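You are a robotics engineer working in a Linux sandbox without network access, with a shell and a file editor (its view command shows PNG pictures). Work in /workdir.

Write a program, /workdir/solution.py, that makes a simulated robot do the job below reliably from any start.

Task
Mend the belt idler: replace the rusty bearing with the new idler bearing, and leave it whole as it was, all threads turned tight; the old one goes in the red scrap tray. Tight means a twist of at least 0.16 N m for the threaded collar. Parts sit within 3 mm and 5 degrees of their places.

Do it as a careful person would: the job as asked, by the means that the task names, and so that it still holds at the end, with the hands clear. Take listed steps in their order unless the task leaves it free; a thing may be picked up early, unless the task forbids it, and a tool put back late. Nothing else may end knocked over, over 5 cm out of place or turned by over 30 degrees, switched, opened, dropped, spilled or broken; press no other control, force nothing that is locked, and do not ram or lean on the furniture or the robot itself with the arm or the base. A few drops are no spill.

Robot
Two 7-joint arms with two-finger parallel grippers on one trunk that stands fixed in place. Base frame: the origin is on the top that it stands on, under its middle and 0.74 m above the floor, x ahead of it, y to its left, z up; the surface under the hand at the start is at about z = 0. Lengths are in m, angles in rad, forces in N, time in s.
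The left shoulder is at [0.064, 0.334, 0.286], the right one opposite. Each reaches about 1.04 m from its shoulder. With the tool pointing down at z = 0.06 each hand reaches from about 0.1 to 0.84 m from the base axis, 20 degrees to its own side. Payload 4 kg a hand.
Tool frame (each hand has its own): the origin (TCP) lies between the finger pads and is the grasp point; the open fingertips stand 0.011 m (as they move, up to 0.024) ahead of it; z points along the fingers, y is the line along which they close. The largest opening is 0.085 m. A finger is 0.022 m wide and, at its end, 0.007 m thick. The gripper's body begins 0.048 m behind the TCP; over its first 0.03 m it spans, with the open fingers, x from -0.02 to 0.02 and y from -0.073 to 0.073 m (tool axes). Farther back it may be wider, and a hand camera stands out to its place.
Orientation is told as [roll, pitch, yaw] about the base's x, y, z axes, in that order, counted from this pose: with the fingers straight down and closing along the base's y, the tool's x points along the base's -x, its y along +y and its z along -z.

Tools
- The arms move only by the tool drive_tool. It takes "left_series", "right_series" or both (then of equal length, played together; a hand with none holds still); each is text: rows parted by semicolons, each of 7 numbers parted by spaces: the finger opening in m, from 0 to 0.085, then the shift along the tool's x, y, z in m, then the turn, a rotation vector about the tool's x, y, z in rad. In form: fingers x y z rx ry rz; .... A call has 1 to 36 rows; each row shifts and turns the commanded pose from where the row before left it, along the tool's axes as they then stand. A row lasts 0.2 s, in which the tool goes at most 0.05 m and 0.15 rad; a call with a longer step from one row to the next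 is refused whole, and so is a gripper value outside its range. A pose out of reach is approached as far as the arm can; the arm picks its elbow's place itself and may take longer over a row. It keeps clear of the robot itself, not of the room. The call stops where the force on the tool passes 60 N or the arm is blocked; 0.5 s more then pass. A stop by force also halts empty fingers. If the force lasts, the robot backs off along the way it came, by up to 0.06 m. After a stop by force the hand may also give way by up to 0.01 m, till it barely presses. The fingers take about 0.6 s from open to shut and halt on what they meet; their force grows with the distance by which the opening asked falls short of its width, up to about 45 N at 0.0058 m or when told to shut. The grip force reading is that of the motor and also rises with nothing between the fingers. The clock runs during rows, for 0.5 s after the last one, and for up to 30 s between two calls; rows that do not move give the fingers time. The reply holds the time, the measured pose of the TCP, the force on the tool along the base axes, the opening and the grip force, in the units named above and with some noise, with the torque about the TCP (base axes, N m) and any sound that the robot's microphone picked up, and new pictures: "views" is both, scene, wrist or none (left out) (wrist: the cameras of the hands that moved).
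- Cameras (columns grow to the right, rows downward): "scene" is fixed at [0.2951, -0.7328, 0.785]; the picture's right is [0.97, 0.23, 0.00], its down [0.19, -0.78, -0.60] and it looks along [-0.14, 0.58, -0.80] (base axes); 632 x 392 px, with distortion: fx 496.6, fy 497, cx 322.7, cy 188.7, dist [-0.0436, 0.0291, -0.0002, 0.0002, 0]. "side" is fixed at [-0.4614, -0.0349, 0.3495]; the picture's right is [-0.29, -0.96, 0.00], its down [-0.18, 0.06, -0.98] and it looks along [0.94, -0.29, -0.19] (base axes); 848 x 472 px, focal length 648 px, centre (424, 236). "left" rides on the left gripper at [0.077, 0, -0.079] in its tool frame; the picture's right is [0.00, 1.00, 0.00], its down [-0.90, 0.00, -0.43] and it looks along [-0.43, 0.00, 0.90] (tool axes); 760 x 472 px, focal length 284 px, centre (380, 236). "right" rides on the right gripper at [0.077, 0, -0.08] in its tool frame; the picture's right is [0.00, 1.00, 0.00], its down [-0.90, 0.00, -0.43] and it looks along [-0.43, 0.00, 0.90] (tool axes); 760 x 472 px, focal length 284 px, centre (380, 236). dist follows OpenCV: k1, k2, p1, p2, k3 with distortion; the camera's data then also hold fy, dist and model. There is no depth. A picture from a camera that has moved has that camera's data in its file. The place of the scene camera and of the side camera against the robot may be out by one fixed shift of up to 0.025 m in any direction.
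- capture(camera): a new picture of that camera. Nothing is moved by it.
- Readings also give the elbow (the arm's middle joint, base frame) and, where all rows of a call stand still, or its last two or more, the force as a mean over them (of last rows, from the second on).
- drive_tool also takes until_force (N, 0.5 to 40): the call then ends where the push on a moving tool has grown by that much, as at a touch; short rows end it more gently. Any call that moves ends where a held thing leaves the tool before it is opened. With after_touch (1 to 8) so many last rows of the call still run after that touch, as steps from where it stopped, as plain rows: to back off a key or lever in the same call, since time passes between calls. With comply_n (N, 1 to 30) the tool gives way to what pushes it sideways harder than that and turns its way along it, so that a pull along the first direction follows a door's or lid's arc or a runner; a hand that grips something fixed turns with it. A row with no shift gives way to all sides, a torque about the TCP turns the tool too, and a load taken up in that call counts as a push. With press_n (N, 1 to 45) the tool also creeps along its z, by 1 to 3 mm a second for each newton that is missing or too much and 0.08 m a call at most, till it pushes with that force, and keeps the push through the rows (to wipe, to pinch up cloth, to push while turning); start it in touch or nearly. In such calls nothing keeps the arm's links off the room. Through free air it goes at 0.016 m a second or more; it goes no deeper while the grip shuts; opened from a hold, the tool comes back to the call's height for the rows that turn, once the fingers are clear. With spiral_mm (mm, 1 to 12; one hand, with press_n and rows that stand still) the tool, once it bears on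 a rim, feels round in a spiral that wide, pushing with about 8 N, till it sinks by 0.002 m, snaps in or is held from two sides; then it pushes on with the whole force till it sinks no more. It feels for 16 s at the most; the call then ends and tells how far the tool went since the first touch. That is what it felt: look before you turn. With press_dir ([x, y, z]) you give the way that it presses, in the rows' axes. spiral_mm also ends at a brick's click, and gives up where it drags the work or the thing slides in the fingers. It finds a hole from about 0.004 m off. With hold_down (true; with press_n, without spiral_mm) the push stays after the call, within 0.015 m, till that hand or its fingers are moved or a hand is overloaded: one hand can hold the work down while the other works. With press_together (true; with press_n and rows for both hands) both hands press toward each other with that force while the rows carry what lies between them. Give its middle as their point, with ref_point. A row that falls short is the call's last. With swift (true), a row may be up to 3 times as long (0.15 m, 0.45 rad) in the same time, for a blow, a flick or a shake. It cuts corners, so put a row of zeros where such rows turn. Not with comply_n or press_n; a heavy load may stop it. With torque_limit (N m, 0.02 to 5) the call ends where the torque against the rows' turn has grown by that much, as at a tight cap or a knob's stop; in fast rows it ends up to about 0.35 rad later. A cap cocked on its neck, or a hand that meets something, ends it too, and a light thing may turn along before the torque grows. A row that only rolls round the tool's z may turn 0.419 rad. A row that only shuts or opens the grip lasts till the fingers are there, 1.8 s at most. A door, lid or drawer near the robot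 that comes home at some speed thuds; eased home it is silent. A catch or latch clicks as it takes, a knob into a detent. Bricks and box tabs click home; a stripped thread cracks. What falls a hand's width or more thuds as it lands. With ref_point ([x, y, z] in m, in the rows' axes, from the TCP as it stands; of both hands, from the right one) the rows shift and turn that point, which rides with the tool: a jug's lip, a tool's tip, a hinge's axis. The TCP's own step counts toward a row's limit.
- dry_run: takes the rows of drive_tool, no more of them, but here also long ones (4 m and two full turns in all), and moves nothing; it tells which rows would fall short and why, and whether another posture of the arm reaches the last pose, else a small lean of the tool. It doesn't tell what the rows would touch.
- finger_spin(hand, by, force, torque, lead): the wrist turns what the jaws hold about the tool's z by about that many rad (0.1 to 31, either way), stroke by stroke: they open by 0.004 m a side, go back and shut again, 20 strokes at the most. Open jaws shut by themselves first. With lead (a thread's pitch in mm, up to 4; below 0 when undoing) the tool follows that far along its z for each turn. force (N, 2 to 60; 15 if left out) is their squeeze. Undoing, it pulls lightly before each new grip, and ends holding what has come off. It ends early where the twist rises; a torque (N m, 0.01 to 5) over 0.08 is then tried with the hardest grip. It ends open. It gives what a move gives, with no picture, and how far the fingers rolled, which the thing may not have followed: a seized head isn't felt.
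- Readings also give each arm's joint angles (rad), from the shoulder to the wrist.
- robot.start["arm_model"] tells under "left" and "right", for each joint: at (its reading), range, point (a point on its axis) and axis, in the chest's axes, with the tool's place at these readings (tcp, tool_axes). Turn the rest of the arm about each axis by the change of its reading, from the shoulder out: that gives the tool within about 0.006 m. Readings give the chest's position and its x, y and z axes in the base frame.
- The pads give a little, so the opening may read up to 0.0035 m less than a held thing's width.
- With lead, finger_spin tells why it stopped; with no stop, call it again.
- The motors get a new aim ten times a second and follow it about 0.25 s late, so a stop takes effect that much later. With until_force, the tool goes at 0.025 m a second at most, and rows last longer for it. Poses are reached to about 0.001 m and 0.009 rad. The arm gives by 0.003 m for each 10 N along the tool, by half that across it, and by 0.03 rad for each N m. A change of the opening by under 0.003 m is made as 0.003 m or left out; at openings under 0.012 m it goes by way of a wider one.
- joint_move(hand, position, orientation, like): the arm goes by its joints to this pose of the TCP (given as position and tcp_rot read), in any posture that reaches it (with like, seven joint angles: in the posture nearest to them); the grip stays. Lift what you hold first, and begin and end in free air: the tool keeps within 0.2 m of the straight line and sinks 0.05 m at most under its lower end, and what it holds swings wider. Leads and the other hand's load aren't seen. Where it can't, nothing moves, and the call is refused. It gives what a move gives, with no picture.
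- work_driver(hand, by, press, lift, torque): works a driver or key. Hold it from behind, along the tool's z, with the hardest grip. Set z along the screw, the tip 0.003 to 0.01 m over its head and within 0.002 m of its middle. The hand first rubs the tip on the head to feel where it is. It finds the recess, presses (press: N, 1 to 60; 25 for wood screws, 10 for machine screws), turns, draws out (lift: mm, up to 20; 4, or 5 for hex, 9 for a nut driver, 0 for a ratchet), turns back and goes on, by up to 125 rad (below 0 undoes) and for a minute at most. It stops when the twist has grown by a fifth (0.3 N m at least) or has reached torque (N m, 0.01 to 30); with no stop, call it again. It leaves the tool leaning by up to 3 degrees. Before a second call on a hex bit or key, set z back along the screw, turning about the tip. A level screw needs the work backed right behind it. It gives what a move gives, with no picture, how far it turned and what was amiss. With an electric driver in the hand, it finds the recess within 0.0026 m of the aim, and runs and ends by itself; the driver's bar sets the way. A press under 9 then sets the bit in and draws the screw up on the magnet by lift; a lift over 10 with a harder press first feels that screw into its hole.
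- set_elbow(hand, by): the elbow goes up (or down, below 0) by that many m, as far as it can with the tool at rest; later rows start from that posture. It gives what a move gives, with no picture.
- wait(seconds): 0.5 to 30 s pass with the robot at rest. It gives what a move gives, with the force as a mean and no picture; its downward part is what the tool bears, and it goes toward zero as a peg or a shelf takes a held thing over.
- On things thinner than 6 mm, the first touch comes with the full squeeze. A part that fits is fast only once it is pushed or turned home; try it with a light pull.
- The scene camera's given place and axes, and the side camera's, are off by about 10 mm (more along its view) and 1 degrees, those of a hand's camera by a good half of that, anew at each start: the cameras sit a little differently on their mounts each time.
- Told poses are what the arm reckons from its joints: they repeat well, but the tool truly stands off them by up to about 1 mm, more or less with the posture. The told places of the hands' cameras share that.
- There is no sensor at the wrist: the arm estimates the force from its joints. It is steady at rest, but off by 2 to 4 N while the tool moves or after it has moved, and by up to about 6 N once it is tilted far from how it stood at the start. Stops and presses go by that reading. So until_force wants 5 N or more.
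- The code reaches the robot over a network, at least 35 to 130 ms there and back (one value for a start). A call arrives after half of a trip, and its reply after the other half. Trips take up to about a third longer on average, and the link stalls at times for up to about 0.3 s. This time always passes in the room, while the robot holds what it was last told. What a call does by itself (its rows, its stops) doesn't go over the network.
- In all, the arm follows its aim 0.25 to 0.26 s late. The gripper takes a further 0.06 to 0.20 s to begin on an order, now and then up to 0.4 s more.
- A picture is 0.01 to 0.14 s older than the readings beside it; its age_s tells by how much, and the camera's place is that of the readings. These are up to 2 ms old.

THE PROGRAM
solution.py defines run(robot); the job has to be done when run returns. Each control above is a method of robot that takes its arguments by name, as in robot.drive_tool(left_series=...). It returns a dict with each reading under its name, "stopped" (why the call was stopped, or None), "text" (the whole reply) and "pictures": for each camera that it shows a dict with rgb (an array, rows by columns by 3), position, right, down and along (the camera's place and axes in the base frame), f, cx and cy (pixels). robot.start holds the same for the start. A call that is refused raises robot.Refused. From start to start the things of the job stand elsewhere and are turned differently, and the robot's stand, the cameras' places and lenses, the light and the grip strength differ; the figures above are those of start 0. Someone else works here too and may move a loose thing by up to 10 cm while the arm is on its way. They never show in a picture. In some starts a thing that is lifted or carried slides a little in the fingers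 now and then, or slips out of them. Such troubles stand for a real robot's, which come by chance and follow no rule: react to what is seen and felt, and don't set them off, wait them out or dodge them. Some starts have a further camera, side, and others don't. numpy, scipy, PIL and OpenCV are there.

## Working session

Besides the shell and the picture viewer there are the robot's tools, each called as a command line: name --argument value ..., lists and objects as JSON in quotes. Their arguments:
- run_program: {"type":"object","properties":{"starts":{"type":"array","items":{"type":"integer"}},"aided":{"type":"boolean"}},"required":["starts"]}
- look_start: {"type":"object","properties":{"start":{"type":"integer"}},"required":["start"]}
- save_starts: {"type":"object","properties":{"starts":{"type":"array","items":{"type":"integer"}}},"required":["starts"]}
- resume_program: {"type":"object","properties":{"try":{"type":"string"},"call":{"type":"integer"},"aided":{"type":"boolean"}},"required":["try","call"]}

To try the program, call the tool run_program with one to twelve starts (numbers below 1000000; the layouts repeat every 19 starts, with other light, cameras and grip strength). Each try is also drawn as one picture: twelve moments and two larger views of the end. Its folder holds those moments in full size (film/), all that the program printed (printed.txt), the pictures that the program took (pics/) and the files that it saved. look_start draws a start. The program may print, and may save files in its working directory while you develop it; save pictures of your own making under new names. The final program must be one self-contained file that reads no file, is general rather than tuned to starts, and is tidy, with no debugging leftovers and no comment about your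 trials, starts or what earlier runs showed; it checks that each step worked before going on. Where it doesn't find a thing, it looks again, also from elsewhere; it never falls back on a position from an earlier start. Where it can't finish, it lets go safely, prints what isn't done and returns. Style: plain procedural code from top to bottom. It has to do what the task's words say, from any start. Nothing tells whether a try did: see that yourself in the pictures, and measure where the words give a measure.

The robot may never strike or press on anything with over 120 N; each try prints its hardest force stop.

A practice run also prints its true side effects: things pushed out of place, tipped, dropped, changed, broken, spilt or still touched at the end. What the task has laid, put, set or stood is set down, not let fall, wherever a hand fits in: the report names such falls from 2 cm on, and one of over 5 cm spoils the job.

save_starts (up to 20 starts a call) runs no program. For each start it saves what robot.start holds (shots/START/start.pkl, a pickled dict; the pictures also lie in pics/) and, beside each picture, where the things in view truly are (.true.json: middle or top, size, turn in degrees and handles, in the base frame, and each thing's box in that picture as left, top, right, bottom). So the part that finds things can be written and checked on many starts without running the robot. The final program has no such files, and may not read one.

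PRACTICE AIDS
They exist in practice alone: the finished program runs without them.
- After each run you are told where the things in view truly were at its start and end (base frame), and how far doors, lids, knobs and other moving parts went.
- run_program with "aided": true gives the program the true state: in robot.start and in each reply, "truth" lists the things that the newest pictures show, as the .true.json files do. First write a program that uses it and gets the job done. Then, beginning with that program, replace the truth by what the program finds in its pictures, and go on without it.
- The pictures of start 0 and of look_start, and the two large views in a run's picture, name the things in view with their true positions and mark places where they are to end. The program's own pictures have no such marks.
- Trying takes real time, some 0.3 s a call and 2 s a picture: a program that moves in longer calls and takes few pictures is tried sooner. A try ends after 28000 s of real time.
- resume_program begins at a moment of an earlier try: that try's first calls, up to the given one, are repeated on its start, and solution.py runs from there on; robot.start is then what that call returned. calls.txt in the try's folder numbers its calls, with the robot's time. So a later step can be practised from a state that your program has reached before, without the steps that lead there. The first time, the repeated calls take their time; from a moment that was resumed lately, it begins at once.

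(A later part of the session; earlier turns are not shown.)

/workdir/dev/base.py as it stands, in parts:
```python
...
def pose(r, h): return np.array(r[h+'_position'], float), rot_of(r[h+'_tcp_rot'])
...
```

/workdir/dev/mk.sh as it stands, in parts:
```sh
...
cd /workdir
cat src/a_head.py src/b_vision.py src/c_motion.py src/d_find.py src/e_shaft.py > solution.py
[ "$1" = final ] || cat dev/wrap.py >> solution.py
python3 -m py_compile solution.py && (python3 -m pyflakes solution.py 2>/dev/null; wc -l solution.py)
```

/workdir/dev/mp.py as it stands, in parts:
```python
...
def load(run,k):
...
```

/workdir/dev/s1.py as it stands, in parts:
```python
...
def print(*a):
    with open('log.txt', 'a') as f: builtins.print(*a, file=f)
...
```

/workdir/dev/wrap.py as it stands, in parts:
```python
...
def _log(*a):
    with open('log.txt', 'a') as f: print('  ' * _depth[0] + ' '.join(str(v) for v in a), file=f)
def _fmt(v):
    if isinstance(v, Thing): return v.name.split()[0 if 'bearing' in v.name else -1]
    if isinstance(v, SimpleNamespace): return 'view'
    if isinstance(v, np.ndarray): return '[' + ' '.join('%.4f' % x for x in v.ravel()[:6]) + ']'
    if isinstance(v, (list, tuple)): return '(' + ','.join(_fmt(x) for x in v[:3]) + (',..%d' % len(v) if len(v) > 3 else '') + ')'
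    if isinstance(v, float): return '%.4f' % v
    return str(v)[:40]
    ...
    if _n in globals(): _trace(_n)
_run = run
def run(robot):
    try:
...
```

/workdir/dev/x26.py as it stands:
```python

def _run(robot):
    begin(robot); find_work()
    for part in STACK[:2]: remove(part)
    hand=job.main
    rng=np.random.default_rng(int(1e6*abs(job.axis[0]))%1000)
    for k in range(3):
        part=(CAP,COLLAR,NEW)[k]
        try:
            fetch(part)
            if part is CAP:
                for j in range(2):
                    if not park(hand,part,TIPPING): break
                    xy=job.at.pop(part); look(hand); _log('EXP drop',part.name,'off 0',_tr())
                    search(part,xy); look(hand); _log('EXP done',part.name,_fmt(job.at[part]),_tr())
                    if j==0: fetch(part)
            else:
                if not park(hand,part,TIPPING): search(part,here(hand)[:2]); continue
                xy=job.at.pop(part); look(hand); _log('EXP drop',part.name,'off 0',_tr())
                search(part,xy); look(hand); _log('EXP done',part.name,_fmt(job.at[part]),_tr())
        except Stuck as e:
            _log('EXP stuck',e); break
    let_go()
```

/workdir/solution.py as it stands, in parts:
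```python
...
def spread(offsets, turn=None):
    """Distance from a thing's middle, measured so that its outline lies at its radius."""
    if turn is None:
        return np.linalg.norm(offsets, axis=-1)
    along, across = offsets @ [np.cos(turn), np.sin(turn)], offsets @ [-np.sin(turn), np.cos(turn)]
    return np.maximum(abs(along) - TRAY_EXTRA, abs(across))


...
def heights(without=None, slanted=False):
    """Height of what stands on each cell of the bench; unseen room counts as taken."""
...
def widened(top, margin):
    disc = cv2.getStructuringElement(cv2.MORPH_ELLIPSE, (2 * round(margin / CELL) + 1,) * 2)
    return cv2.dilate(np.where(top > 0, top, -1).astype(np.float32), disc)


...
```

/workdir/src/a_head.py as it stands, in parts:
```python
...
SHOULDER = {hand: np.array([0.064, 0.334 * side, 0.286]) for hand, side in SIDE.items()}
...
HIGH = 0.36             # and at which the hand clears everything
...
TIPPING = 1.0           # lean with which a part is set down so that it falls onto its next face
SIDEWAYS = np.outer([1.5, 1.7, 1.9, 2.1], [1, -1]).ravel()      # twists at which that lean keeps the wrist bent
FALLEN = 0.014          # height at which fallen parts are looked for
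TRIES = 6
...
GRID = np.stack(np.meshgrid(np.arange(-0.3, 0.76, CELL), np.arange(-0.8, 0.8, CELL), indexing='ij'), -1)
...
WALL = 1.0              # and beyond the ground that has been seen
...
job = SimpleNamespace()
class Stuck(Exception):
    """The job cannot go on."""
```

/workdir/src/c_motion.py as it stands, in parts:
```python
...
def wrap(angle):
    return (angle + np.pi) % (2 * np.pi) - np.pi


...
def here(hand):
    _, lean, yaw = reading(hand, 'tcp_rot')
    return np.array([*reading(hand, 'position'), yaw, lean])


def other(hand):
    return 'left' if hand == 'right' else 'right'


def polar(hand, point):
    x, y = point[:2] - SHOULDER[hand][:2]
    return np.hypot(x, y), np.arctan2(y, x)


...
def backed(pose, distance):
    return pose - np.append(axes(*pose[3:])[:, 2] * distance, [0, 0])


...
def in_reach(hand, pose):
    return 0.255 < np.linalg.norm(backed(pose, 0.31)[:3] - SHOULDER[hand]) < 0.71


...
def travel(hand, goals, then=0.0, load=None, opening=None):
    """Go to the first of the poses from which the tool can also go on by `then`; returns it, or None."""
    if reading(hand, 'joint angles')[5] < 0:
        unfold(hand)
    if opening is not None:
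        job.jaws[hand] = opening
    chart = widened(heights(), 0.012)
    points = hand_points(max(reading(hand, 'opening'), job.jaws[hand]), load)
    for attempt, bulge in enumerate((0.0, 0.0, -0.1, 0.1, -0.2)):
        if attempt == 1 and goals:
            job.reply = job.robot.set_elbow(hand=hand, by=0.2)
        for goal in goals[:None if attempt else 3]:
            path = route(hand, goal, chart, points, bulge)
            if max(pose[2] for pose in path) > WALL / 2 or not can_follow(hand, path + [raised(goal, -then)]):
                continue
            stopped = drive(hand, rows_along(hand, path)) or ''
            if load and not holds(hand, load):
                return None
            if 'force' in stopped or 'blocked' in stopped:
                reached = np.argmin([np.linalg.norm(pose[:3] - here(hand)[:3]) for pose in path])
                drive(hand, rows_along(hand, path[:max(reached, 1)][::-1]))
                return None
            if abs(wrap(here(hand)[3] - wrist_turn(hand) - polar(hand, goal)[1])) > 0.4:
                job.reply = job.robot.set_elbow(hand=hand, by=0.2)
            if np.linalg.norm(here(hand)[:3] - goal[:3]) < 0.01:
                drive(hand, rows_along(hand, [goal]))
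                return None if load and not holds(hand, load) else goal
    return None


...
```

```bash
cd /workdir && sed -n '/EXP drop/,$p' runs/044_start100/log.txt | sed 's/  */ /g' | cut -c1-170 | awk '!/dry:/' | head -75
```

```text
EXP drop grease cap off 0 idl(188 -327 8|0) pul(226 -255 64|0) idl(226 -255 80|0) col(305 -228 7|0) cap(97 -122 9|90)
> search cap [0.1000 -0.1200]
 > find cap [0.1000 -0.1200]
 #155 l t229 100.1 -119.8 200.0 y1.66 l0.00 w3.7 q-1.1,0.7,1.2 F -1 0 2 T-0.02 o85.3/0 
 #156 l t231 99.3 -119.9 199.4 y1.65 l-0.00 w3.3 q-0.4,0.2,1.1 F -2 -0 -0 T-0.04 o85.3/0 {'hand': 'left', 'by': 0.2} 
 #157 l t232 100.4 -120.2 200.6 y1.65 l-0.00 w3.3 q-0.4,0.2,1.1 F -1 0 0 T-0.05 o85.3/0 
 #158 pic 18 idl(188 -327 8|0) pul(226 -255 64|0) idl(226 -255 80|0) col(305 -228 7|0) cap(97 -122 9|90)
 #160 l t237 96.0 -121.0 72.2 y-0.70 l0.01 w1.4 q-0.8,0.8,0.9 F -1 -1 0 T-0.15 o85.3/0 
 #161 l t239 95.7 -121.3 72.7 y-0.70 l0.01 w0.9 q-0.2,0.1,0.7 F 0 0 1 T-0.14 o85.3/0 {'hand': 'left', 'by': 0.2} 
 #162 l t240 95.6 -121.5 71.5 y-0.72 l-0.00 w0.9 q-0.2,0.2,0.7 F -1 0 2 T-0.05 o85.3/0 
 #163 pic 19 idl(188 -327 8|0) pul(226 -255 64|0) idl(226 -255 80|0) col(305 -228 7|0) cap(97 -122 9|90)
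 #165 l t243 96.9 -120.8 72.2 y0.86 l0.01 w2.1 q0.3,-0.2,0.7 F -0 -0 1 T-0.18 o85.3/0 
 #166 l t244 96.4 -121.0 71.4 y0.86 l-0.01 w2.1 q0.3,-0.2,0.7 F 0 0 -1 T-0.14 o85.3/0 
 #167 pic 20 idl(188 -327 8|0) pul(226 -255 64|0) idl(226 -255 80|0) col(305 -228 7|0) cap(97 -122 9|90)
 #169 l t248 96.6 -121.0 72.8 y2.43 l-0.00 w3.4 q0.7,-0.6,0.8 F 0 -1 0 T0.02 o85.3/0 
 #170 l t250 96.4 -121.1 72.9 y2.43 l0.00 w3.8 q0.1,-0.1,0.7 F 0 -0 0 T-0.05 o85.3/0 {'hand': 'left', 'by': 0.2} 
 #171 l t250 96.2 -120.9 71.8 y2.43 l-0.00 w3.8 q0.1,-0.1,0.7 F -1 -0 1 T-0.04 o85.3/0 
 #172 pic 21 idl(188 -327 8|0) pul(226 -255 64|0) idl(226 -255 80|0) col(305 -228 7|0) cap(97 -122 9|90)
 #174 l t254 95.8 -121.3 72.4 y-2.28 l-0.00 w5.1 q0.5,-0.5,0.8 F 1 -1 -0 T-0.09 o85.3/0 
 #175 l t255 96.6 -121.7 72.3 y-2.28 l-0.00 w5.2 q0.3,-0.3,0.7 F -0 -1 -0 T-0.04 o85.3/0 {'hand': 'left', 'by': 0.2} 
 #176 l t256 95.6 -120.1 72.1 y-2.28 l0.01 w5.2 q0.3,-0.3,0.7 F -1 -0 -1 T-0.12 o85.3/0 
 #177 pic 22 idl(188 -327 8|0) pul(226 -255 64|0) idl(226 -255 80|0) col(305 -228 7|0) cap(97 -122 9|90) rus(226 -255 48|0)
 > pose_of cap (view,view,view,..4) [0.0962 -0.1211]
 < pose_of ([0.0967 -0.1216],[-0.8315 -0.5556 0.0000],0.8550776) 
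 < find ([0.0967 -0.1216],[-0.8315 -0.5556 0.0000]) 
 > shift_out cap [0.0967 -0.1216] [-0.8315 -0.5556 0.0000]
 #179 l t263 97.4 -122.1 74.8 y0.59 l0.00 w2.6 q-0.6,0.6,0.8 F -0 1 -1 T-0.12 o33.3/0 
 #180 l t264 97.0 -122.4 74.6 y0.59 l0.00 w2.4 q-0.3,0.3,0.7 F -0 0 1 T-0.20 o33.3/0 {'hand': 'left', 'by': 0.2} 
 #181 l t265 96.6 -121.0 74.6 y0.59 l0.00 w2.4 q-0.3,0.3,0.7 F 1 -0 0 T-0.17 o33.3/0 
 > pick left cap [0.0967 -0.1216 0.0262 0.5890 0.0000]
 #182 l t266 97.1 -122.4 45.8 y0.59 l0.00 w2.4 q-0.3,0.3,0.7 F -0 -0 -0 T-0.03 o33.3/0 
 #183 l t268 96.7 -121.2 26.3 y0.59 l-0.00 w2.4 q-0.3,0.4,0.6 F -0 -0 0 T-0.04 o33.3/0 {'until_force': 8} 
 #184 l t269 96.7 -121.2 26.5 y0.59 l-0.00 w2.4 q-0.3,0.4,0.6 F -0 0 0 T-0.04 o16.7/37 
 #185 l t270 96.6 -121.6 66.6 y0.58 l-0.00 w2.4 q-0.3,0.3,0.7 F -1 0 -1 T-0.23 o16.7/37 
 < pick True 
 > park left cap 1.0000
 > put left cap [0.3040 -0.3000] 1.0000
 > hover left cap [0.3040 -0.3000] 1.0000 cap
 < hover None 
 < put False idl(188 -327 8|0) pul(226 -255 64|0) idl(226 -255 80|0) col(305 -228 7|0) cap(96 -122 49|90) rus(226 -255 48|0)
 > put left cap [0.2760 -0.3120] 1.0000
 > hover left cap [0.2760 -0.3120] 1.0000 cap
 < hover None 
 < put False idl(188 -327 8|0) pul(226 -255 64|0) idl(226 -255 80|0) col(305 -228 7|0) cap(96 -122 49|90) rus(226 -255 48|0)
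 > put left cap [0.3320 -0.2880] 1.0000
 > hover left cap [0.3320 -0.2880] 1.0000 cap
 < hover None 
 < put False idl(188 -327 8|0) pul(226 -255 64|0) idl(226 -255 80|0) col(305 -228 7|0) cap(96 -122 49|90) rus(226 -255 48|0)
 > put left cap [0.2880 -0.2720] 1.0000
 > hover left cap [0.2880 -0.2720] 1.0000 cap
 < hover None 
 < put False idl(188 -327 8|0) pul(226 -255 64|0) idl(226 -255 80|0) col(305 -228 7|0) cap(96 -122 49|90) rus(226 -255 48|0)
 > put left cap [0.3600 -0.2760] 1.0000
 > hover left cap [0.3600 -0.2760] 1.0000 cap
 < hover None 
 < put False idl(188 -327 8|0) pul(226 -255 64|0) idl(226 -255 80|0) col(305 -228 7|0) cap(96 -122 49|90) rus(226 -255 48|0)
 > put left cap [0.2640 -0.1920] 1.0000
 > hover left cap [0.2640 -0.1920] 1.0000 cap
 < hover None 
 < put False idl(188 -327 8|0) pul(226 -255 64|0) idl(226 -255 80|0) col(305 -228 7|0) cap(96 -122 49|90) rus(226 -255 48|0)
 > put left cap [0.2320 -0.1640] 1.0000
 > hover left cap [0.2320 -0.1640] 1.0000 cap
 < hover None 
 < put False idl(188 -327 8|0) pul(226 -255 64|0) idl(226 -255 80|0) col(305 -228 7|0) cap(96 -122 49|90) rus(226 -255 48|0)
 > put left cap [0.3400 -0.2520] 1.0000
 > hover left cap [0.3400 -0.2520] 1.0000 cap
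 < hover None 
 < put False idl(188 -327 8|0) pul(226 -255 64|0) idl(226 -255 80|0) col(305 -228 7|0) cap(96 -122 49|90) rus(226 -255 48|0)
 > put left cap [0.3880 -0.2600] 1.0000
 > hover left cap [0.3880 -0.2600] 1.0000 cap
 < hover None 
 < put False idl(188 -327 8|0) pul(226 -255 64|0) idl(226 -255 80|0) col(305 -228 7|0) cap(96 -122 49|90) rus(226 -255 48|0)
 > put left cap [0.2440 -0.3200] 1.0000
 > hover left cap [0.2440 -0.3200] 1.0000 cap
 < hover None 
```

```bash
cd /workdir && sed -n '/EXP drop/,$p' runs/044_start100/log.txt | sed 's/  */ /g' | cut -c1-150 | awk '!/dry:|put False|hover|> put/' | sed -n '36,62p'; echo; sed -n '1,20p;43,50p' runs/044_start55/log.txt | sed 's/  */ /g' | cut -c1-150; grep -n "#28[0-9] \|#27[0-9] " runs/044_start55/log.txt | sed 's/  */ /g' | cut -c1-150 | head -14
```

```text
 > park left cap 1.0000
 #187 l t278 89.3 -126.7 68.0 y-3.01 l0.61 w5.7 q-0.2,0.8,1.1 F -2 -1 0 T0.00 o0.0/28 the held thing left the tool; the commanded pose i 
 < park False 
 < shift_out [-0.8315 -0.5556 0.0000] 
 > find cap [0.0893 -0.1267]
 #189 l t282 89.8 -126.8 200.0 y1.63 l0.00 w3.7 q-1.1,0.6,1.2 F -1 -0 -1 T-0.14 o85.3/0 
 #190 l t284 89.6 -126.8 199.9 y1.63 l0.00 w3.4 q-0.5,0.3,1.1 F -1 -1 -0 T-0.10 o85.3/0 {'hand': 'left', 'by': 0.2} 
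 #191 l t285 89.5 -127.2 200.2 y1.62 l-0.00 w3.4 q-0.5,0.3,1.1 F -1 -0 -1 T-0.09 o85.3/0 
 #192 pic 23 idl(188 -327 8|0) pul(226 -255 64|0) idl(226 -255 80|0) col(305 -228 7|0) cap(13 -132 9|90)
 #194 l t290 11.2 -130.4 72.6 y-0.89 l0.00 w1.5 q-1.0,0.9,1.0 F -1 1 0 T-0.15 o85.3/0 
 #195 l t293 11.2 -130.6 73.0 y-0.89 l0.00 w1.0 q-0.2,0.2,0.7 F 1 -0 -0 T-0.05 o85.3/0 {'hand': 'left', 'by': 0.2} 
 #196 l t293 11.9 -131.1 71.7 y-0.90 l0.00 w0.9 q-0.2,0.2,0.7 F -0 0 -1 T-0.02 o85.3/0 
 #197 pic 24 idl(188 -327 8|0) pul(226 -255 64|0) idl(226 -255 80|0) col(305 -228 7|0) cap(8 -74 9|90)
 #199 l t297 11.7 -130.8 71.9 y0.68 l0.00 w2.2 q0.2,-0.2,0.7 F -1 0 0 T-0.19 o85.3/0 
 #200 l t298 11.7 -130.7 72.2 y0.68 l0.01 w2.2 q0.2,-0.2,0.7 F -1 -0 0 T-0.18 o85.3/0 
 #201 pic 25 idl(188 -327 8|0) pul(226 -255 64|0) idl(226 -255 80|0) col(305 -228 7|0) cap(8 -74 9|90) rus(226 -255 48|0)
 #203 l t301 12.1 -130.9 72.6 y2.24 l-0.00 w3.6 q0.4,-0.4,0.8 F 1 -0 -0 T-0.16 o85.3/0 
 #204 l t302 11.0 -130.6 71.5 y2.24 l0.00 w3.6 q0.4,-0.4,0.8 F -0 0 -0 T-0.13 o85.3/0 
 #205 pic 26 idl(188 -327 8|0) pul(226 -255 64|0) idl(226 -255 80|0) col(305 -228 7|0) cap(8 -74 9|90)
 #207 l t306 12.0 -130.6 71.9 y-2.46 l0.00 w5.1 q0.4,-0.4,0.8 F -0 -0 -1 T-0.06 o85.3/0 
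 #208 l t307 12.0 -130.8 72.3 y-2.46 l0.00 w5.1 q0.4,-0.4,0.8 F 0 -0 -1 T-0.06 o85.3/0 
 #209 pic 27 idl(188 -327 8|0) pul(226 -255 64|0) idl(226 -255 80|0) col(305 -228 7|0) cap(8 -74 9|90)
 > pose_of cap (view,view,view,..4) [0.0117 -0.1309]
 < pose_of ([-0.0068 -0.1309],[0.7071 -0.7071 0.0000],-1.0) 
 #211 l t310 88.8 -126.9 200.3 y-2.60 l0.00 w5.0 q0.5,-0.2,1.1 F -1 0 -1 T-0.09 o85.3/0 
 #212 l t310 88.7 -127.0 200.1 y-2.60 l0.00 w5.0 q0.5,-0.2,1.1 F -1 0 -1 T-0.09 o85.3/0 
 #213 pic 28 idl(188 -327 8|0) pul(226 -255 64|0) idl(226 -255 80|0) col(305 -228 7|0) cap(8 -74 9|90)

> survey
 #2 r t3 261.3 -149.0 359.7 y-0.53 l-0.00 w5.1 q-0.2,-0.0,1.5 F 1 0 -0 T-0.10 o85.2/0 
 #3 r t3 261.0 -149.0 360.6 y-0.53 l0.00 w5.1 q-0.2,-0.0,1.5 F 1 -0 0 T-0.20 o85.2/0 
 #4 pic 0 idl(146 6 8|0) pul(180 60 64|0) idl(180 60 80|0) col(180 60 95|0) cap(180 60 111|0) tra(317 -110 14|0)
 #6 l t6 260.6 149.3 359.9 y0.45 l0.00 w0.9 q-1.0,-0.1,1.5 F 2 -0 3 T-0.02 o85.2/0 
 #7 l t7 260.8 149.3 359.8 y0.45 l0.00 w0.9 q-1.0,-0.1,1.5 F 2 -0 3 T-0.04 o85.2/0 
 #8 pic 1 idl(146 6 8|0) pul(180 60 64|0) idl(180 60 80|0) col(180 60 95|0) cap(180 60 111|0) tra(317 -110 14|0)
 #10 r t11 261.2 -149.3 360.4 y-2.39 l-0.00 w3.2 q-0.3,-0.0,1.5 F 0 0 -1 T0.04 o85.2/0 
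 #11 r t12 260.8 -149.5 359.4 y-2.39 l-0.00 w3.2 q-0.3,-0.0,1.5 F 0 -0 -1 T0.08 o85.2/0 
 #12 pic 2 idl(146 6 8|0) pul(180 60 64|0) idl(180 60 80|0) col(180 60 95|0) cap(180 60 111|0) tra(317 -110 14|0)
 #14 l t16 262.1 149.5 360.0 y2.39 l0.00 w2.3 q-1.0,-0.5,1.7 F 1 2 2 T-0.02 o85.2/0 
 #15 l t18 262.1 149.6 360.0 y2.39 l0.00 w2.8 q-1.0,-0.2,1.5 F 1 0 2 T-0.01 o85.2/0 {'hand': 'left', 'by': 0.2} 
 #16 l t19 260.4 149.7 360.1 y2.39 l0.00 w2.8 q-1.0,-0.2,1.5 F 1 0 2 T-0.06 o85.2/0 
 #17 pic 3 idl(146 6 8|0) pul(180 60 64|0) idl(180 60 80|0) col(180 60 95|0) cap(180 60 111|0) tra(317 -110 14|0)
< survey [0.1803 0.0623] 
> make_way left
 #19 l t22 320.9 373.5 360.6 y-2.99 l0.00 w3.0 q-0.6,-0.1,1.5 F 1 -1 2 T-0.03 o85.2/0 
 #20 l t23 320.9 373.0 360.7 y-3.00 l0.00 w3.0 q-0.6,-0.1,1.5 F 1 -1 2 T-0.03 o85.2/0 
< make_way None 
> calibrate right cap [0.1803 0.0623] 0.1030
 #50 pic 10 idl(146 6 8|0) pul(180 60 64|0) idl(180 60 80|0) col(180 60 95|0) cap(180 60 111|0) tra(317 -110 14|0)
< calibrate [0.1806 0.0604] 
> make_way left
 #52 l t59 320.6 373.1 360.3 y-2.99 l0.00 w3.0 q-0.6,-0.1,1.5 F -0 0 2 T-0.06 o85.2/0 
 #53 l t60 320.7 373.1 360.2 y-2.99 l0.00 w3.0 q-0.6,-0.1,1.5 F 0 0 2 T-0.06 o85.2/0 
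< make_way None 
> remove cap
 > probe cap
391: #270 dry: right hand would fall short: row 1, 2, 3, 4, 5, 6, 7, 8, 9, 10, 11, 12, 13, 14, 15, 16, 17, 18 (row 1: the arm would meet the othe
392: #271 dry: right hand would fall short: row 1, 2, 3, 4, 5, 6, 7, 8, 9, 10, 11, 12, 13, 14, 15, 16, 17, 18 (row 1: the arm would meet the othe
393: #272 dry: right hand would fall short: row 1, 2, 3, 4, 5, 6, 7, 8, 9, 10, 11, 12, 13, 14, 15 (row 1: the arm would meet the other arm; short
394: #273 dry: right hand would fall short: row 1 (row 1: the arm would meet the other arm; short by 0.029 m and 0.0 rad; another posture of the 
395: #274 r t325 305.6 115.5 67.5 y2.10 l1.00 w0.7 q0.2,0.4,1.8 F -1 4 -0 T0.00 o32.7/0 {'hand': 'right', 'by': 0.2} 
396: #275 dry: right hand would fall short: row 1 (row 1: the arm would meet the other arm; short by 0.029 m and 0.0 rad; another posture of the 
397: #276 dry: right hand would fall short: row 1, 2, 3, 4, 5, 6 (row 1: the arm would meet the other arm; short by 0.029 m and 0.0 rad; another 
398: #277 dry: right hand would fall short: row 1 (row 1: the arm would meet the other arm; short by 0.11 m and 0.0 rad; another posture of the a
399: #278 dry: right hand would fall short: row 1, 2, 3, 4, 5, 6, 7, 8, 9, 10 (row 1: the arm would meet the other arm; short by 0.029 m and 0.0 
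400: #279 dry: right hand would fall short: row 1, 2, 3, 4, 5, 6, 7, 8, 9, 10, 11, 12, 13 (row 1: the arm would meet the other arm; short by 0.02
401: #280 r t327 305.6 115.5 67.5 y2.10 l1.00 w0.7 q0.2,0.4,1.8 F -1 4 -0 T0.03 o32.7/0 {'hand': 'right', 'by': 0.2} 
402: #281 dry: right hand would fall short: row 1, 2, 3, 4, 5, 6, 7, 8, 9, 10, 11, 12, 13 (row 1: the arm would meet the other arm; short by 0.02
403: #282 dry: right hand would fall short: row 1, 2, 3, 4, 5, 6, 7, 8, 9, 10, 11, 12, 13 (row 1: the arm would meet the other arm; short by 0.02
404: #283 dry: right hand would fall short: row 1, 2, 3, 4, 5, 6, 7, 8, 9, 10, 11, 12, 13 (row 1: the arm would meet the other arm; short by 0.02
```

```bash
cd /workdir && cat > dev/t26.py <<'E'
import glob,re,numpy as np
SH={'l':np.array([64,334]),'r':np.array([64,-334])}
n=0
for f in sorted(glob.glob('/workdir/runs/0[2-4]*/log.txt')):
    last={}; out=[]
    for l in open(f):
        m=re.match(r'\s*#\d+ ([lr]) t(\d+) (\S+) (\S+) (\S+) y',l)
        if m: last[m[1]]=np.array(list(map(float,m.groups()[1:])))
        m=re.match(r'\s*> make_way (\w)',l)
        if m: h=m[1]
        if '< make_way' in l and h in last:
            n+=1; t,x,y,z=last[h]; d=np.array([x,y])-SH[h]
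            if abs(z-360)>8 or abs(np.hypot(*d)-260)>10: out.append('%s t%d (%d %d %d)'%(h,t,x,y,z))
    if out: print(f.split('/')[-2],out[:4],len(out))
print(n)
E
python3 dev/t26.py; sed -n '455,475p' runs/044_start100/log.txt | sed 's/  */ /g' | cut -c1-190;  sed -n '560,570p' runs/044_start42/log.txt | sed 's/  */ /g' | cut -c1-190
```

```text
027_start62 ['l t1332 (-409 8 90)', 'l t1490 (-15 -165 199)', 'l t4207 (-338 48 89)', 'l t5929 (22 -152 199)'] 6
039_start116 ['r t561 (329 115 72)'] 1
039_start125 ['l t461 (328 83 352)', 'l t1149 (-109 -93 201)'] 2
044_start55 ['r t361 (305 115 67)'] 1
224
 #351 l t468 322.5 -250.8 265.6 y2.78 l-0.00 w3.7 q0.9,-0.7,1.7 F -1 1 -1 T-0.20 o85.3/0 
 #352 pic 51 idl(188 -327 8|0) pul(226 -255 64|0) idl(226 -255 80|0) col(305 -228 7|0) cap(8 -74 9|90) tra(389 -488 14|0)
 #354 l t472 321.8 -252.1 266.7 y-1.95 l0.00 w5.2 q1.1,-0.9,1.8 F -1 1 -1 T-0.11 o85.3/0 
 #355 l t473 321.9 -252.3 268.1 y-1.94 l-0.00 w5.2 q1.1,-0.9,1.8 F 0 -1 -0 T-0.14 o85.3/0 
 #356 pic 52 idl(188 -327 8|0) pul(226 -255 64|0) idl(226 -255 80|0) col(305 -228 7|0) cap(8 -74 9|90) tra(389 -488 14|0)
 > pose_of cap (view,view,view,..4) [0.4044 -0.4391]
 < pose_of ([0.4154 -0.4281],[0.0000 0.0000 1.0000],0.17510165) 
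 #358 l t479 168.6 85.8 309.0 y1.96 l0.00 w3.3 q0.9,0.2,1.3 F -1 -0 -1 T-0.14 o85.3/0 
 #359 l t479 167.4 84.2 309.8 y1.97 l-0.00 w3.3 q0.9,0.1,1.3 F 0 0 -1 T-0.15 o85.3/0 
 #360 pic 53 idl(188 -327 8|0) pul(226 -255 64|0) idl(226 -255 80|0) col(305 -228 7|0) cap(8 -74 9|90)
 #362 l t484 167.8 84.4 309.5 y-2.25 l-0.00 w5.3 q0.6,0.1,1.3 F -0 0 1 T-0.13 o85.3/0 
 #363 l t485 167.7 84.6 310.7 y-2.26 l0.00 w5.3 q0.6,0.1,1.3 F -1 -0 0 T-0.19 o85.3/0 
 #364 pic 54 idl(188 -327 8|0) pul(226 -255 64|0) idl(226 -255 80|0) col(305 -228 7|0) cap(8 -74 9|90)
 #366 l t491 169.1 85.1 309.1 y0.53 l-0.04 w2.1 q1.1,0.3,1.4 F -2 -0 1 T-0.14 o85.3/0 the arm was blocked (upper arm on something outsid 
 #367 l t492 168.7 84.7 308.4 y0.42 l-0.05 w2.0 q1.1,0.3,1.4 F -1 1 -1 T-0.16 o85.3/0 the arm was blocked (upper arm on something outsid 
 #369 l t497 415.4 -213.0 226.9 y2.14 l-0.00 w2.8 q1.2,-1.0,1.8 F -1 -0 1 T-0.16 o85.3/0 
 #370 l t498 416.8 -212.6 228.7 y2.15 l0.00 w2.8 q1.2,-1.0,1.8 F -1 -0 -1 T-0.07 o85.3/0 
 #371 pic 55 idl(188 -327 8|0) pul(226 -255 64|0) idl(226 -255 80|0) col(305 -228 7|0) cap(8 -74 9|90) tra(389 -488 14|0)
 #373 l t502 415.1 -212.5 206.3 y-2.08 l-0.00 w4.8 q1.4,-1.1,1.8 F -0 1 -0 T-0.11 o85.3/0 
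 #374 l t505 415.1 -212.6 206.8 y-2.08 l-0.00 w5.0 q0.5,-0.4,1.5 F -0 1 0 T-0.21 o85.3/0 {'hand': 'left', 'by': 0.2} 
 #375 l t506 416.3 -212.8 206.3 y-2.08 l-0.00 w5.0 q0.5,-0.4,1.5 F -0 1 -0 T-0.19 o85.3/0 
> search collar [0.2080 0.0360]
 > find collar [0.2080 0.0360]
 #311 l t471 208.2 35.2 200.0 y2.02 l-0.01 w3.5 q-0.9,0.3,1.0 F 2 2 -0 T-0.03 o85.2/0 
 #312 l t472 207.4 36.7 200.5 y2.02 l0.00 w3.5 q-0.9,0.3,1.0 F 1 1 0 T-0.03 o85.2/0 
 #313 pic 46 idl(390 -238 8|0) pul(226 -255 64|0) idl(226 -255 80|0) col(219 50 7|0) cap(207 -64 8|0) tra(389 -488 14|0)
 #315 l t476 216.2 40.4 145.1 y0.76 l-0.02 w2.5 q-1.1,0.6,0.9 F 0 1 1 T0.04 o85.2/0 the arm was blocked (upper arm on something outsid 
 #316 l t479 207.5 36.2 200.3 y2.02 l0.01 w3.4 q-0.8,0.3,0.9 F 2 -0 -1 T-0.09 o85.2/0 
 #318 l t481 218.8 50.9 84.9 y1.29 l-0.00 w3.1 q-0.8,0.7,0.7 F 1 2 1 T0.10 o85.2/0 
 #319 l t483 218.9 50.9 85.2 y1.29 l-0.00 w2.5 q-0.2,0.2,0.5 F -1 -0 -0 T-0.08 o85.2/0 {'hand': 'left', 'by': 0.2} 
 #320 l t484 218.9 50.9 85.1 y1.29 l-0.00 w2.5 q-0.2,0.2,0.5 F -1 0 -0 T-0.08 o85.2/0 
 #321 pic 47 idl(390 -238 8|0) pul(226 -255 64|0) idl(226 -255 80|0) col(219 50 7|0) cap(207 -64 8|0) tra(389 -488 14|0)
```

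```bash
cd /workdir && sed -n '/> calibrate/,/< calibrate/p' runs/044_start42/log.txt | grep -v pic | sed 's/  */ /g' | cut -c1-110 | head -30;  sed -n '/> unscrew/,/< unscrew/p' runs/044_start42/log.txt | sed 's/  */ /g' | cut -c1-110 | head -14
```

```text
> calibrate left cap [0.2225 -0.2585] 0.1030
 #23 l t33 222.2 -258.7 297.9 y1.83 l-0.00 w3.2 q-0.3,0.2,1.7 F 0 1 -2 T-0.05 o85.2/0 
 #24 l t33 223.8 -257.6 297.7 y1.83 l0.00 w3.2 q-0.3,0.2,1.7 F -2 1 -1 T-0.11 o85.2/0 
 #27 l t37 227.0 -255.9 238.0 y-2.89 l0.01 w4.7 q0.0,-0.0,1.5 F -1 -1 0 T-0.03 o85.2/0 
 #28 l t38 228.2 -254.7 237.9 y-2.88 l-0.00 w4.7 q0.0,-0.0,1.4 F 0 0 -2 T-0.02 o85.2/0 
 #31 l t40 226.8 -254.7 165.2 y-2.09 l-0.00 w5.4 q0.2,-0.1,1.3 F 0 1 -2 T0.14 o85.2/0 
 #32 l t41 227.5 -254.3 165.0 y-2.08 l0.00 w5.4 q0.2,-0.1,1.3 F 1 0 -1 T0.04 o85.2/0 
 #35 l t45 226.6 -253.9 164.6 y2.62 l0.00 w4.0 q-0.2,0.1,1.3 F 0 0 -1 T0.00 o85.2/0 
 #36 l t46 226.9 -254.8 165.7 y2.63 l-0.00 w4.0 q-0.2,0.1,1.3 F 0 -1 -1 T-0.03 o85.2/0 
 #39 l t49 226.8 -254.3 164.4 y1.06 l-0.01 w2.6 q-0.5,0.4,1.3 F 1 1 -1 T-0.11 o85.2/0 
 #40 l t50 226.9 -254.4 164.8 y1.06 l0.00 w2.6 q-0.5,0.4,1.3 F 0 1 -0 T-0.10 o85.2/0 
 #43 l t54 226.4 -254.7 164.9 y-0.51 l0.00 w1.2 q-0.9,0.7,1.4 F -0 1 0 T-0.06 o85.2/0 
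 #44 l t54 226.9 -254.5 165.3 y-0.52 l0.00 w1.2 q-0.8,0.7,1.4 F -0 0 0 T-0.12 o85.2/0 
 #47 l t57 227.2 -254.7 237.6 y0.27 l0.00 w1.8 q-0.7,0.5,1.5 F -0 -1 -0 T-0.10 o85.2/0 
 #48 l t57 225.8 -254.5 238.3 y0.27 l0.00 w1.8 q-0.7,0.5,1.5 F -0 -0 0 T-0.16 o85.2/0 
< calibrate [0.2267 -0.2547] 
 > unscrew
 #80 l t96 226.8 -254.5 114.0 y1.84 l0.01 w3.3 q-0.3,0.3,1.1 F 1 1 0 T-0.06 o46.4/0 
 #81 l t98 227.0 -254.9 114.4 y0.24 l-0.00 w2.0 q-1.1,0.9,1.4 F -0 0 0 T-0.10 o46.8/0 
 #82 l t99 227.0 -254.8 114.1 y0.24 l-0.00 w2.0 q-1.1,0.9,1.4 F -0 -0 0 T-0.10 o46.8/0 
 #83 l t100 226.9 -254.5 114.1 y0.24 l-0.00 w2.0 q-1.1,0.9,1.4 F -1 1 0 T-0.14 o29.6/45 
 #84 l t104 226.6 -254.4 115.0 y-2.84 l0.01 w4.3 q0.9,-0.7,1.3 F 2 -1 -11 T-0.12 o29.6/45 
 #85 l t106 226.6 -254.5 115.1 y-2.84 l0.01 w4.3 q0.9,-0.7,1.3 F 0 2 -0 T-0.10 o46.4/0 
 #86 l t109 226.6 -254.5 120.5 y0.24 l-0.01 w2.0 q-0.9,0.8,1.3 F -0 -0 1 T-0.01 o46.4/0 
 #87 l t110 226.1 -254.8 115.3 y0.24 l0.00 w2.0 q-0.9,0.8,1.3 F 1 -0 -0 T-0.12 o46.4/0 
 #88 l t111 226.0 -254.7 115.4 y0.24 l0.00 w2.0 q-0.9,0.8,1.3 F 0 0 -0 T-0.14 o29.6/45 
 #89 l t114 227.4 -254.2 116.1 y-2.83 l-0.00 w4.2 q1.0,-0.8,1.3 F 6 -2 -10 T-0.12 o29.6/45 
 #90 l t116 227.3 -254.3 116.2 y-2.83 l-0.00 w4.3 q1.0,-0.8,1.3 F 2 -0 -2 T-0.17 o46.4/0 
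 #91 l t119 226.2 -255.2 122.2 y0.23 l0.00 w2.0 q-0.9,0.8,1.3 F -1 1 -1 T-0.12 o46.4/0 
 #92 l t120 227.3 -254.6 115.8 y0.24 l0.00 w2.0 q-0.9,0.8,1.3 F 1 0 0 T0.03 o46.4/0 
```

```bash
cd /workdir && awk '/EXP done/{n++} n>=2' runs/044_start116/log.txt | sed 's/  */ /g' | cut -c1-170 | awk '!/dry:/' | sed -n '1,200p' | grep -v "o85\.\|o84\.\| pic " | head -70
```

```text
EXP done grease cap [0.2549 0.0296] idl(185 92 8|0) pul(180 160 64|0) idl(180 160 80|0) col(268 112 7|0) cap(254 29 8|0) rus(180 160 48|0) tra(163 -78 14|0)
> fetch collar
 > take collar
 > hover right collar [0.2680 0.1120] 0.0000
 #435 r t647 268.6 111.6 65.7 y-1.32 l0.00 w3.8 q-0.0,0.0,0.8 F 1 -2 -1 T0.21 o46.4/0 
 #436 r t648 267.7 112.2 67.2 y-1.32 l0.00 w3.8 q-0.0,0.0,0.8 F 0 -2 -2 T0.16 o46.4/0 
 < hover [0.2680 0.1120 0.0262 4.9584 0.0000] 
 > pick right collar [0.2688 0.1123 0.0262 4.9584 0.0000]
 #438 r t649 269.4 111.7 45.6 y-1.32 l0.00 w3.8 q-0.0,0.0,0.7 F 0 0 -0 T0.07 o46.4/0 
 #439 r t651 268.6 112.4 26.2 y-1.32 l-0.01 w3.8 q0.0,-0.0,0.7 F 0 0 0 T-0.12 o46.4/0 {'until_force': 8} 
 #440 r t653 268.6 112.5 26.5 y-1.32 l-0.01 w3.8 q0.0,-0.0,0.7 F 0 0 0 T-0.12 o29.6/45 
 #441 r t654 268.7 112.4 66.2 y-1.32 l-0.01 w3.8 q0.0,0.0,0.8 F -0 -1 -2 T0.13 o29.6/44 
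 < pick True 
 < take (right,0.0000) idl(185 92 8|0) pul(180 160 64|0) idl(180 160 80|0) col(269 112 47|0) cap(254 29 8|0) rus(180 160 48|0) tra(163 -78 14|0)
< fetch None 
> park right collar 1.0000
 > put right collar [0.2680 0.1120] 1.0000
 > hover right collar [0.2680 0.1120] 1.0000 collar
 < hover None 
 < put False idl(185 92 8|0) pul(180 160 64|0) idl(180 160 80|0) col(269 112 47|0) cap(254 29 8|0) rus(180 160 48|0) tra(163 -78 14|0)
 > put right collar [0.2760 0.1440] 1.0000
 > hover right collar [0.2760 0.1440] 1.0000 collar
 < hover None 
 < put False idl(185 92 8|0) pul(180 160 64|0) idl(180 160 80|0) col(269 112 47|0) cap(254 29 8|0) rus(180 160 48|0) tra(163 -78 14|0)
 > put right collar [0.2360 0.1200] 1.0000
 > hover right collar [0.2360 0.1200] 1.0000 collar
 < hover None 
 < put False idl(185 92 8|0) pul(180 160 64|0) idl(180 160 80|0) col(269 112 47|0) cap(254 29 8|0) rus(180 160 48|0) tra(163 -78 14|0)
 > put right collar [0.2480 0.0880] 1.0000
 > hover right collar [0.2480 0.0880] 1.0000 collar
 < hover None 
 < put False idl(185 92 8|0) pul(180 160 64|0) idl(180 160 80|0) col(269 112 47|0) cap(254 29 8|0) rus(180 160 48|0) tra(163 -78 14|0)
 > put right collar [0.0880 0.1240] 1.0000
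 > hover right collar [0.0880 0.1240] 1.0000 collar
 #443 r t663 75.6 131.9 70.2 y2.56 l0.99 w0.4 q-0.3,0.7,1.8 F 3 -3 0 T0.72 o0.0/36 the held thing left the tool; the commanded pose i 
 < hover None 
 < put False idl(185 92 8|0) pul(180 160 64|0) idl(180 160 80|0) col(152 107 7|180) cap(254 29 8|0) rus(180 160 48|0) tra(163 -78 14|0)
< park False 
> search collar [0.0756 0.1319]
 > find collar [0.0756 0.1319]
 > pose_of collar (view,view,view,..4) [0.1518 0.1088]
 < pose_of ([0.1538 0.1073],[0.0000 0.0000 -1.0000],0.7125196) 
 > collar_top (view,view,view,..4) [0.1538 0.1073]
 < collar_top [0.0000 0.0000 -1.0000] 
 < find ([0.1538 0.1073],[0.0000 0.0000 -1.0000]) 
 > shift_out collar [0.1538 0.1073] [0.0000 0.0000 -1.0000]
 #467 r t704 140.5 104.6 83.6 y-2.98 l0.35 w1.8 q0.7,-0.1,0.6 F 1 -1 -1 T0.11 o46.0/0 
 #468 r t705 139.7 105.0 84.2 y-2.98 l0.35 w1.8 q0.6,-0.1,0.6 F 1 -2 0 T0.12 o46.0/0 
 > pick right collar [0.1404 0.1052 0.0287 3.3000 0.3500]
 #469 r t706 140.8 105.6 47.8 y-2.99 l0.35 w1.7 q0.5,0.1,0.5 F 1 -2 -0 T0.21 o46.0/0 
 #470 r t708 140.8 104.2 29.1 y-2.99 l0.35 w1.6 q0.5,0.1,0.4 F -0 -1 -0 T0.23 o46.0/0 {'until_force': 8} 
 #471 r t709 139.3 107.3 36.4 y-2.99 l0.35 w1.6 q0.5,0.1,0.4 F -1 -3 14 T0.20 o0.0/35 
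 #472 r t711 139.3 107.4 36.5 y-2.99 l0.35 w1.6 q0.5,0.1,0.4 F 1 -2 -0 T0.22 o46.0/0 
 #473 r t712 140.7 104.7 61.1 y-2.98 l0.34 w1.6 q0.5,0.1,0.5 F 0 -0 -2 T0.12 o46.0/0 
 < pick False 
 < shift_out [0.0000 0.0000 -1.0000] 
 > find collar [0.1407 0.1047]
 > pose_of collar (view,view,view,..4) [0.1568 0.1120]
 < pose_of ([0.1578 0.1110],[0.0000 0.0000 -1.0000],0.6971675) 
 > collar_top (view,view,view,..4) [0.1578 0.1110]
 < collar_top [0.0000 0.0000 -1.0000] 
 < find ([0.1578 0.1110],[0.0000 0.0000 -1.0000]) 
 > shift_out collar [0.1578 0.1110] [0.0000 0.0000 -1.0000]
 #496 r t746 145.9 105.5 83.6 y-2.68 l0.36 w2.3 q0.7,-0.3,0.4 F -0 -1 -2 T0.14 o46.0/0 
 #497 r t747 145.2 104.1 83.4 y-2.68 l0.35 w2.3 q0.7,-0.3,0.4 F -0 -0 -2 T0.13 o46.0/0 
 > pick right collar [0.1456 0.1050 0.0287 3.6000 0.3500]
 #498 r t748 145.8 105.3 48.6 y-2.68 l0.35 w2.3 q0.7,-0.3,0.3 F 0 -3 -2 T0.28 o46.0/0 
 #499 r t750 145.7 105.8 34.4 y-2.68 l0.35 w2.2 q0.6,-0.2,0.3 F -0 -0 -2 T0.15 o46.0/0 {'until_force': 8} the force on the tool changed by as much as was as 
 #500 r t752 145.8 105.7 34.4 y-2.68 l0.35 w2.2 q0.6,-0.2,0.3 F -1 -2 -1 T0.18 o46.0/0 {'until_force': 8} the force on the tool changed by as much as was as 
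 #501 r t753 146.0 105.1 68.9 y-2.68 l0.35 w2.2 q0.6,-0.2,0.4 F -0 -1 -3 T0.10 o46.0/0 
```

```bash
cd /workdir && python3 - <<'E'
p='src/a_head.py'
s=open(p).read()
old=s[s.index("SIDEWAYS ="):s.index("FALLEN =")]
s=s.replace(old,"SIDEWAYS = np.outer([0.9, 1.2, 1.5, 1.8, 2.1], [1, -1]).ravel()     # twists at which it keeps the wrist bent\n")
open(p,'w').write(s)
p='src/c_motion.py'
s=open(p).read()
old='''    return 0.255 < np.linalg.norm(backed(pose, 0.31)[:3] - SHOULDER[hand]) < 0.71
'''
new='''    """Whether the arm can bring its wrist there; a leaning one must also stay away from the other arm."""
    wrist = backed(pose, 0.31)[:3]
    return 0.255 < spread(wrist - SHOULDER[hand]) < 0.71 and polar(other(hand), wrist)[0] > 0.25 * abs(pose[4])
'''
assert old in s
s=s.replace(old,new)
old='''    chart = widened(heights(), 0.012)
    points'''
new='''    chart = widened(heights(), 0.012)
    chart[spread(GRID - here(other(hand))[:2]) < 0.08] = WALL
    points'''
assert old in s
s=s.replace(old,new)
old='''            break
        job.reply = job.robot.set_elbow(hand=hand, by=0.2)


def use'''
new='''            return
        job.reply = job.robot.set_elbow(hand=hand, by=0.2)
    if here(hand)[2] < HIGH - 0.02:
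        raise Stuck(f'the {hand} arm cannot make way')


def use'''
assert old in s
s=s.replace(old,new)
open(p,'w').write(s)
p='dev/wrap.py'
s=open(p).read()
s=s.replace("_run = run\n","""_travel = travel
def travel(hand, goals, *a, **k):
    r = _travel(hand, goals, *a, **k)
    if r is None and goals: _log('TRAVEL none', hand, _fmt(goals[0]), len(goals))
    return r
_run = run
""")
open(p,'w').write(s)
E
dev/mk.sh; cat dev/x26.py >> solution.py; awk 'length>120' src/*.py; python3 - <<'E'
import pickle,glob,numpy as np
for f in sorted(glob.glob('/workdir/shots/*/start.pkl'),key=lambda f:int(f.split('/')[-2]))[:40]:
    s=pickle.load(open(f,'rb')); l,r=np.array(s['left_position']),np.array(s['right_position'])
    print(f.split('/')[-2],np.round(l,2),np.round(r,2),'%.2f'%np.linalg.norm((l-r)[:2]),'%.2f %.2f'%(np.linalg.norm(l[:2]-[.25,-.16]),np.linalg.norm(r[:2]-[.25,.16])))
E
```

```text
1238 solution.py
0 [ 0.46 -0.02  0.36] [ 0.41 -0.43  0.4 ] 0.41 0.25 0.61
1 [0.47 0.39 0.32] [0.38 0.02 0.37] 0.38 0.59 0.19
2 [0.43 0.52 0.32] [0.37 0.03 0.37] 0.49 0.70 0.18
3 [0.39 0.46 0.34] [0.38 0.01 0.31] 0.45 0.64 0.20
4 [ 0.46 -0.06  0.4 ] [ 0.41 -0.57  0.31] 0.51 0.23 0.75
5 [ 0.54 -0.05  0.3 ] [ 0.43 -0.62  0.3 ] 0.58 0.31 0.80
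6 [0.54 0.06 0.31] [ 0.45 -0.3   0.34] 0.37 0.36 0.51
7 [ 0.46 -0.    0.37] [ 0.4  -0.59  0.34] 0.59 0.26 0.76
8 [0.45 0.31 0.33] [ 0.45 -0.07  0.37] 0.38 0.51 0.31
9 [0.4  0.23 0.32] [ 0.43 -0.17  0.34] 0.40 0.42 0.37
10 [0.45 0.3  0.31] [ 0.44 -0.13  0.3 ] 0.43 0.50 0.35
11 [ 0.46 -0.05  0.4 ] [ 0.42 -0.51  0.35] 0.46 0.24 0.69
12 [0.54 0.03 0.32] [ 0.33 -0.32  0.4 ] 0.40 0.35 0.48
13 [0.38 0.26 0.37] [ 0.44 -0.13  0.34] 0.40 0.44 0.35
14 [ 0.37 -0.07  0.4 ] [ 0.41 -0.63  0.32] 0.56 0.15 0.81
15 [ 0.46 -0.03  0.4 ] [ 0.41 -0.47  0.3 ] 0.45 0.25 0.65
16 [0.44 0.32 0.35] [ 0.37 -0.04  0.39] 0.37 0.52 0.24
17 [0.39 0.24 0.34] [ 0.44 -0.14  0.31] 0.38 0.42 0.35
18 [ 0.45 -0.08  0.36] [ 0.38 -0.5   0.34] 0.42 0.22 0.67
```

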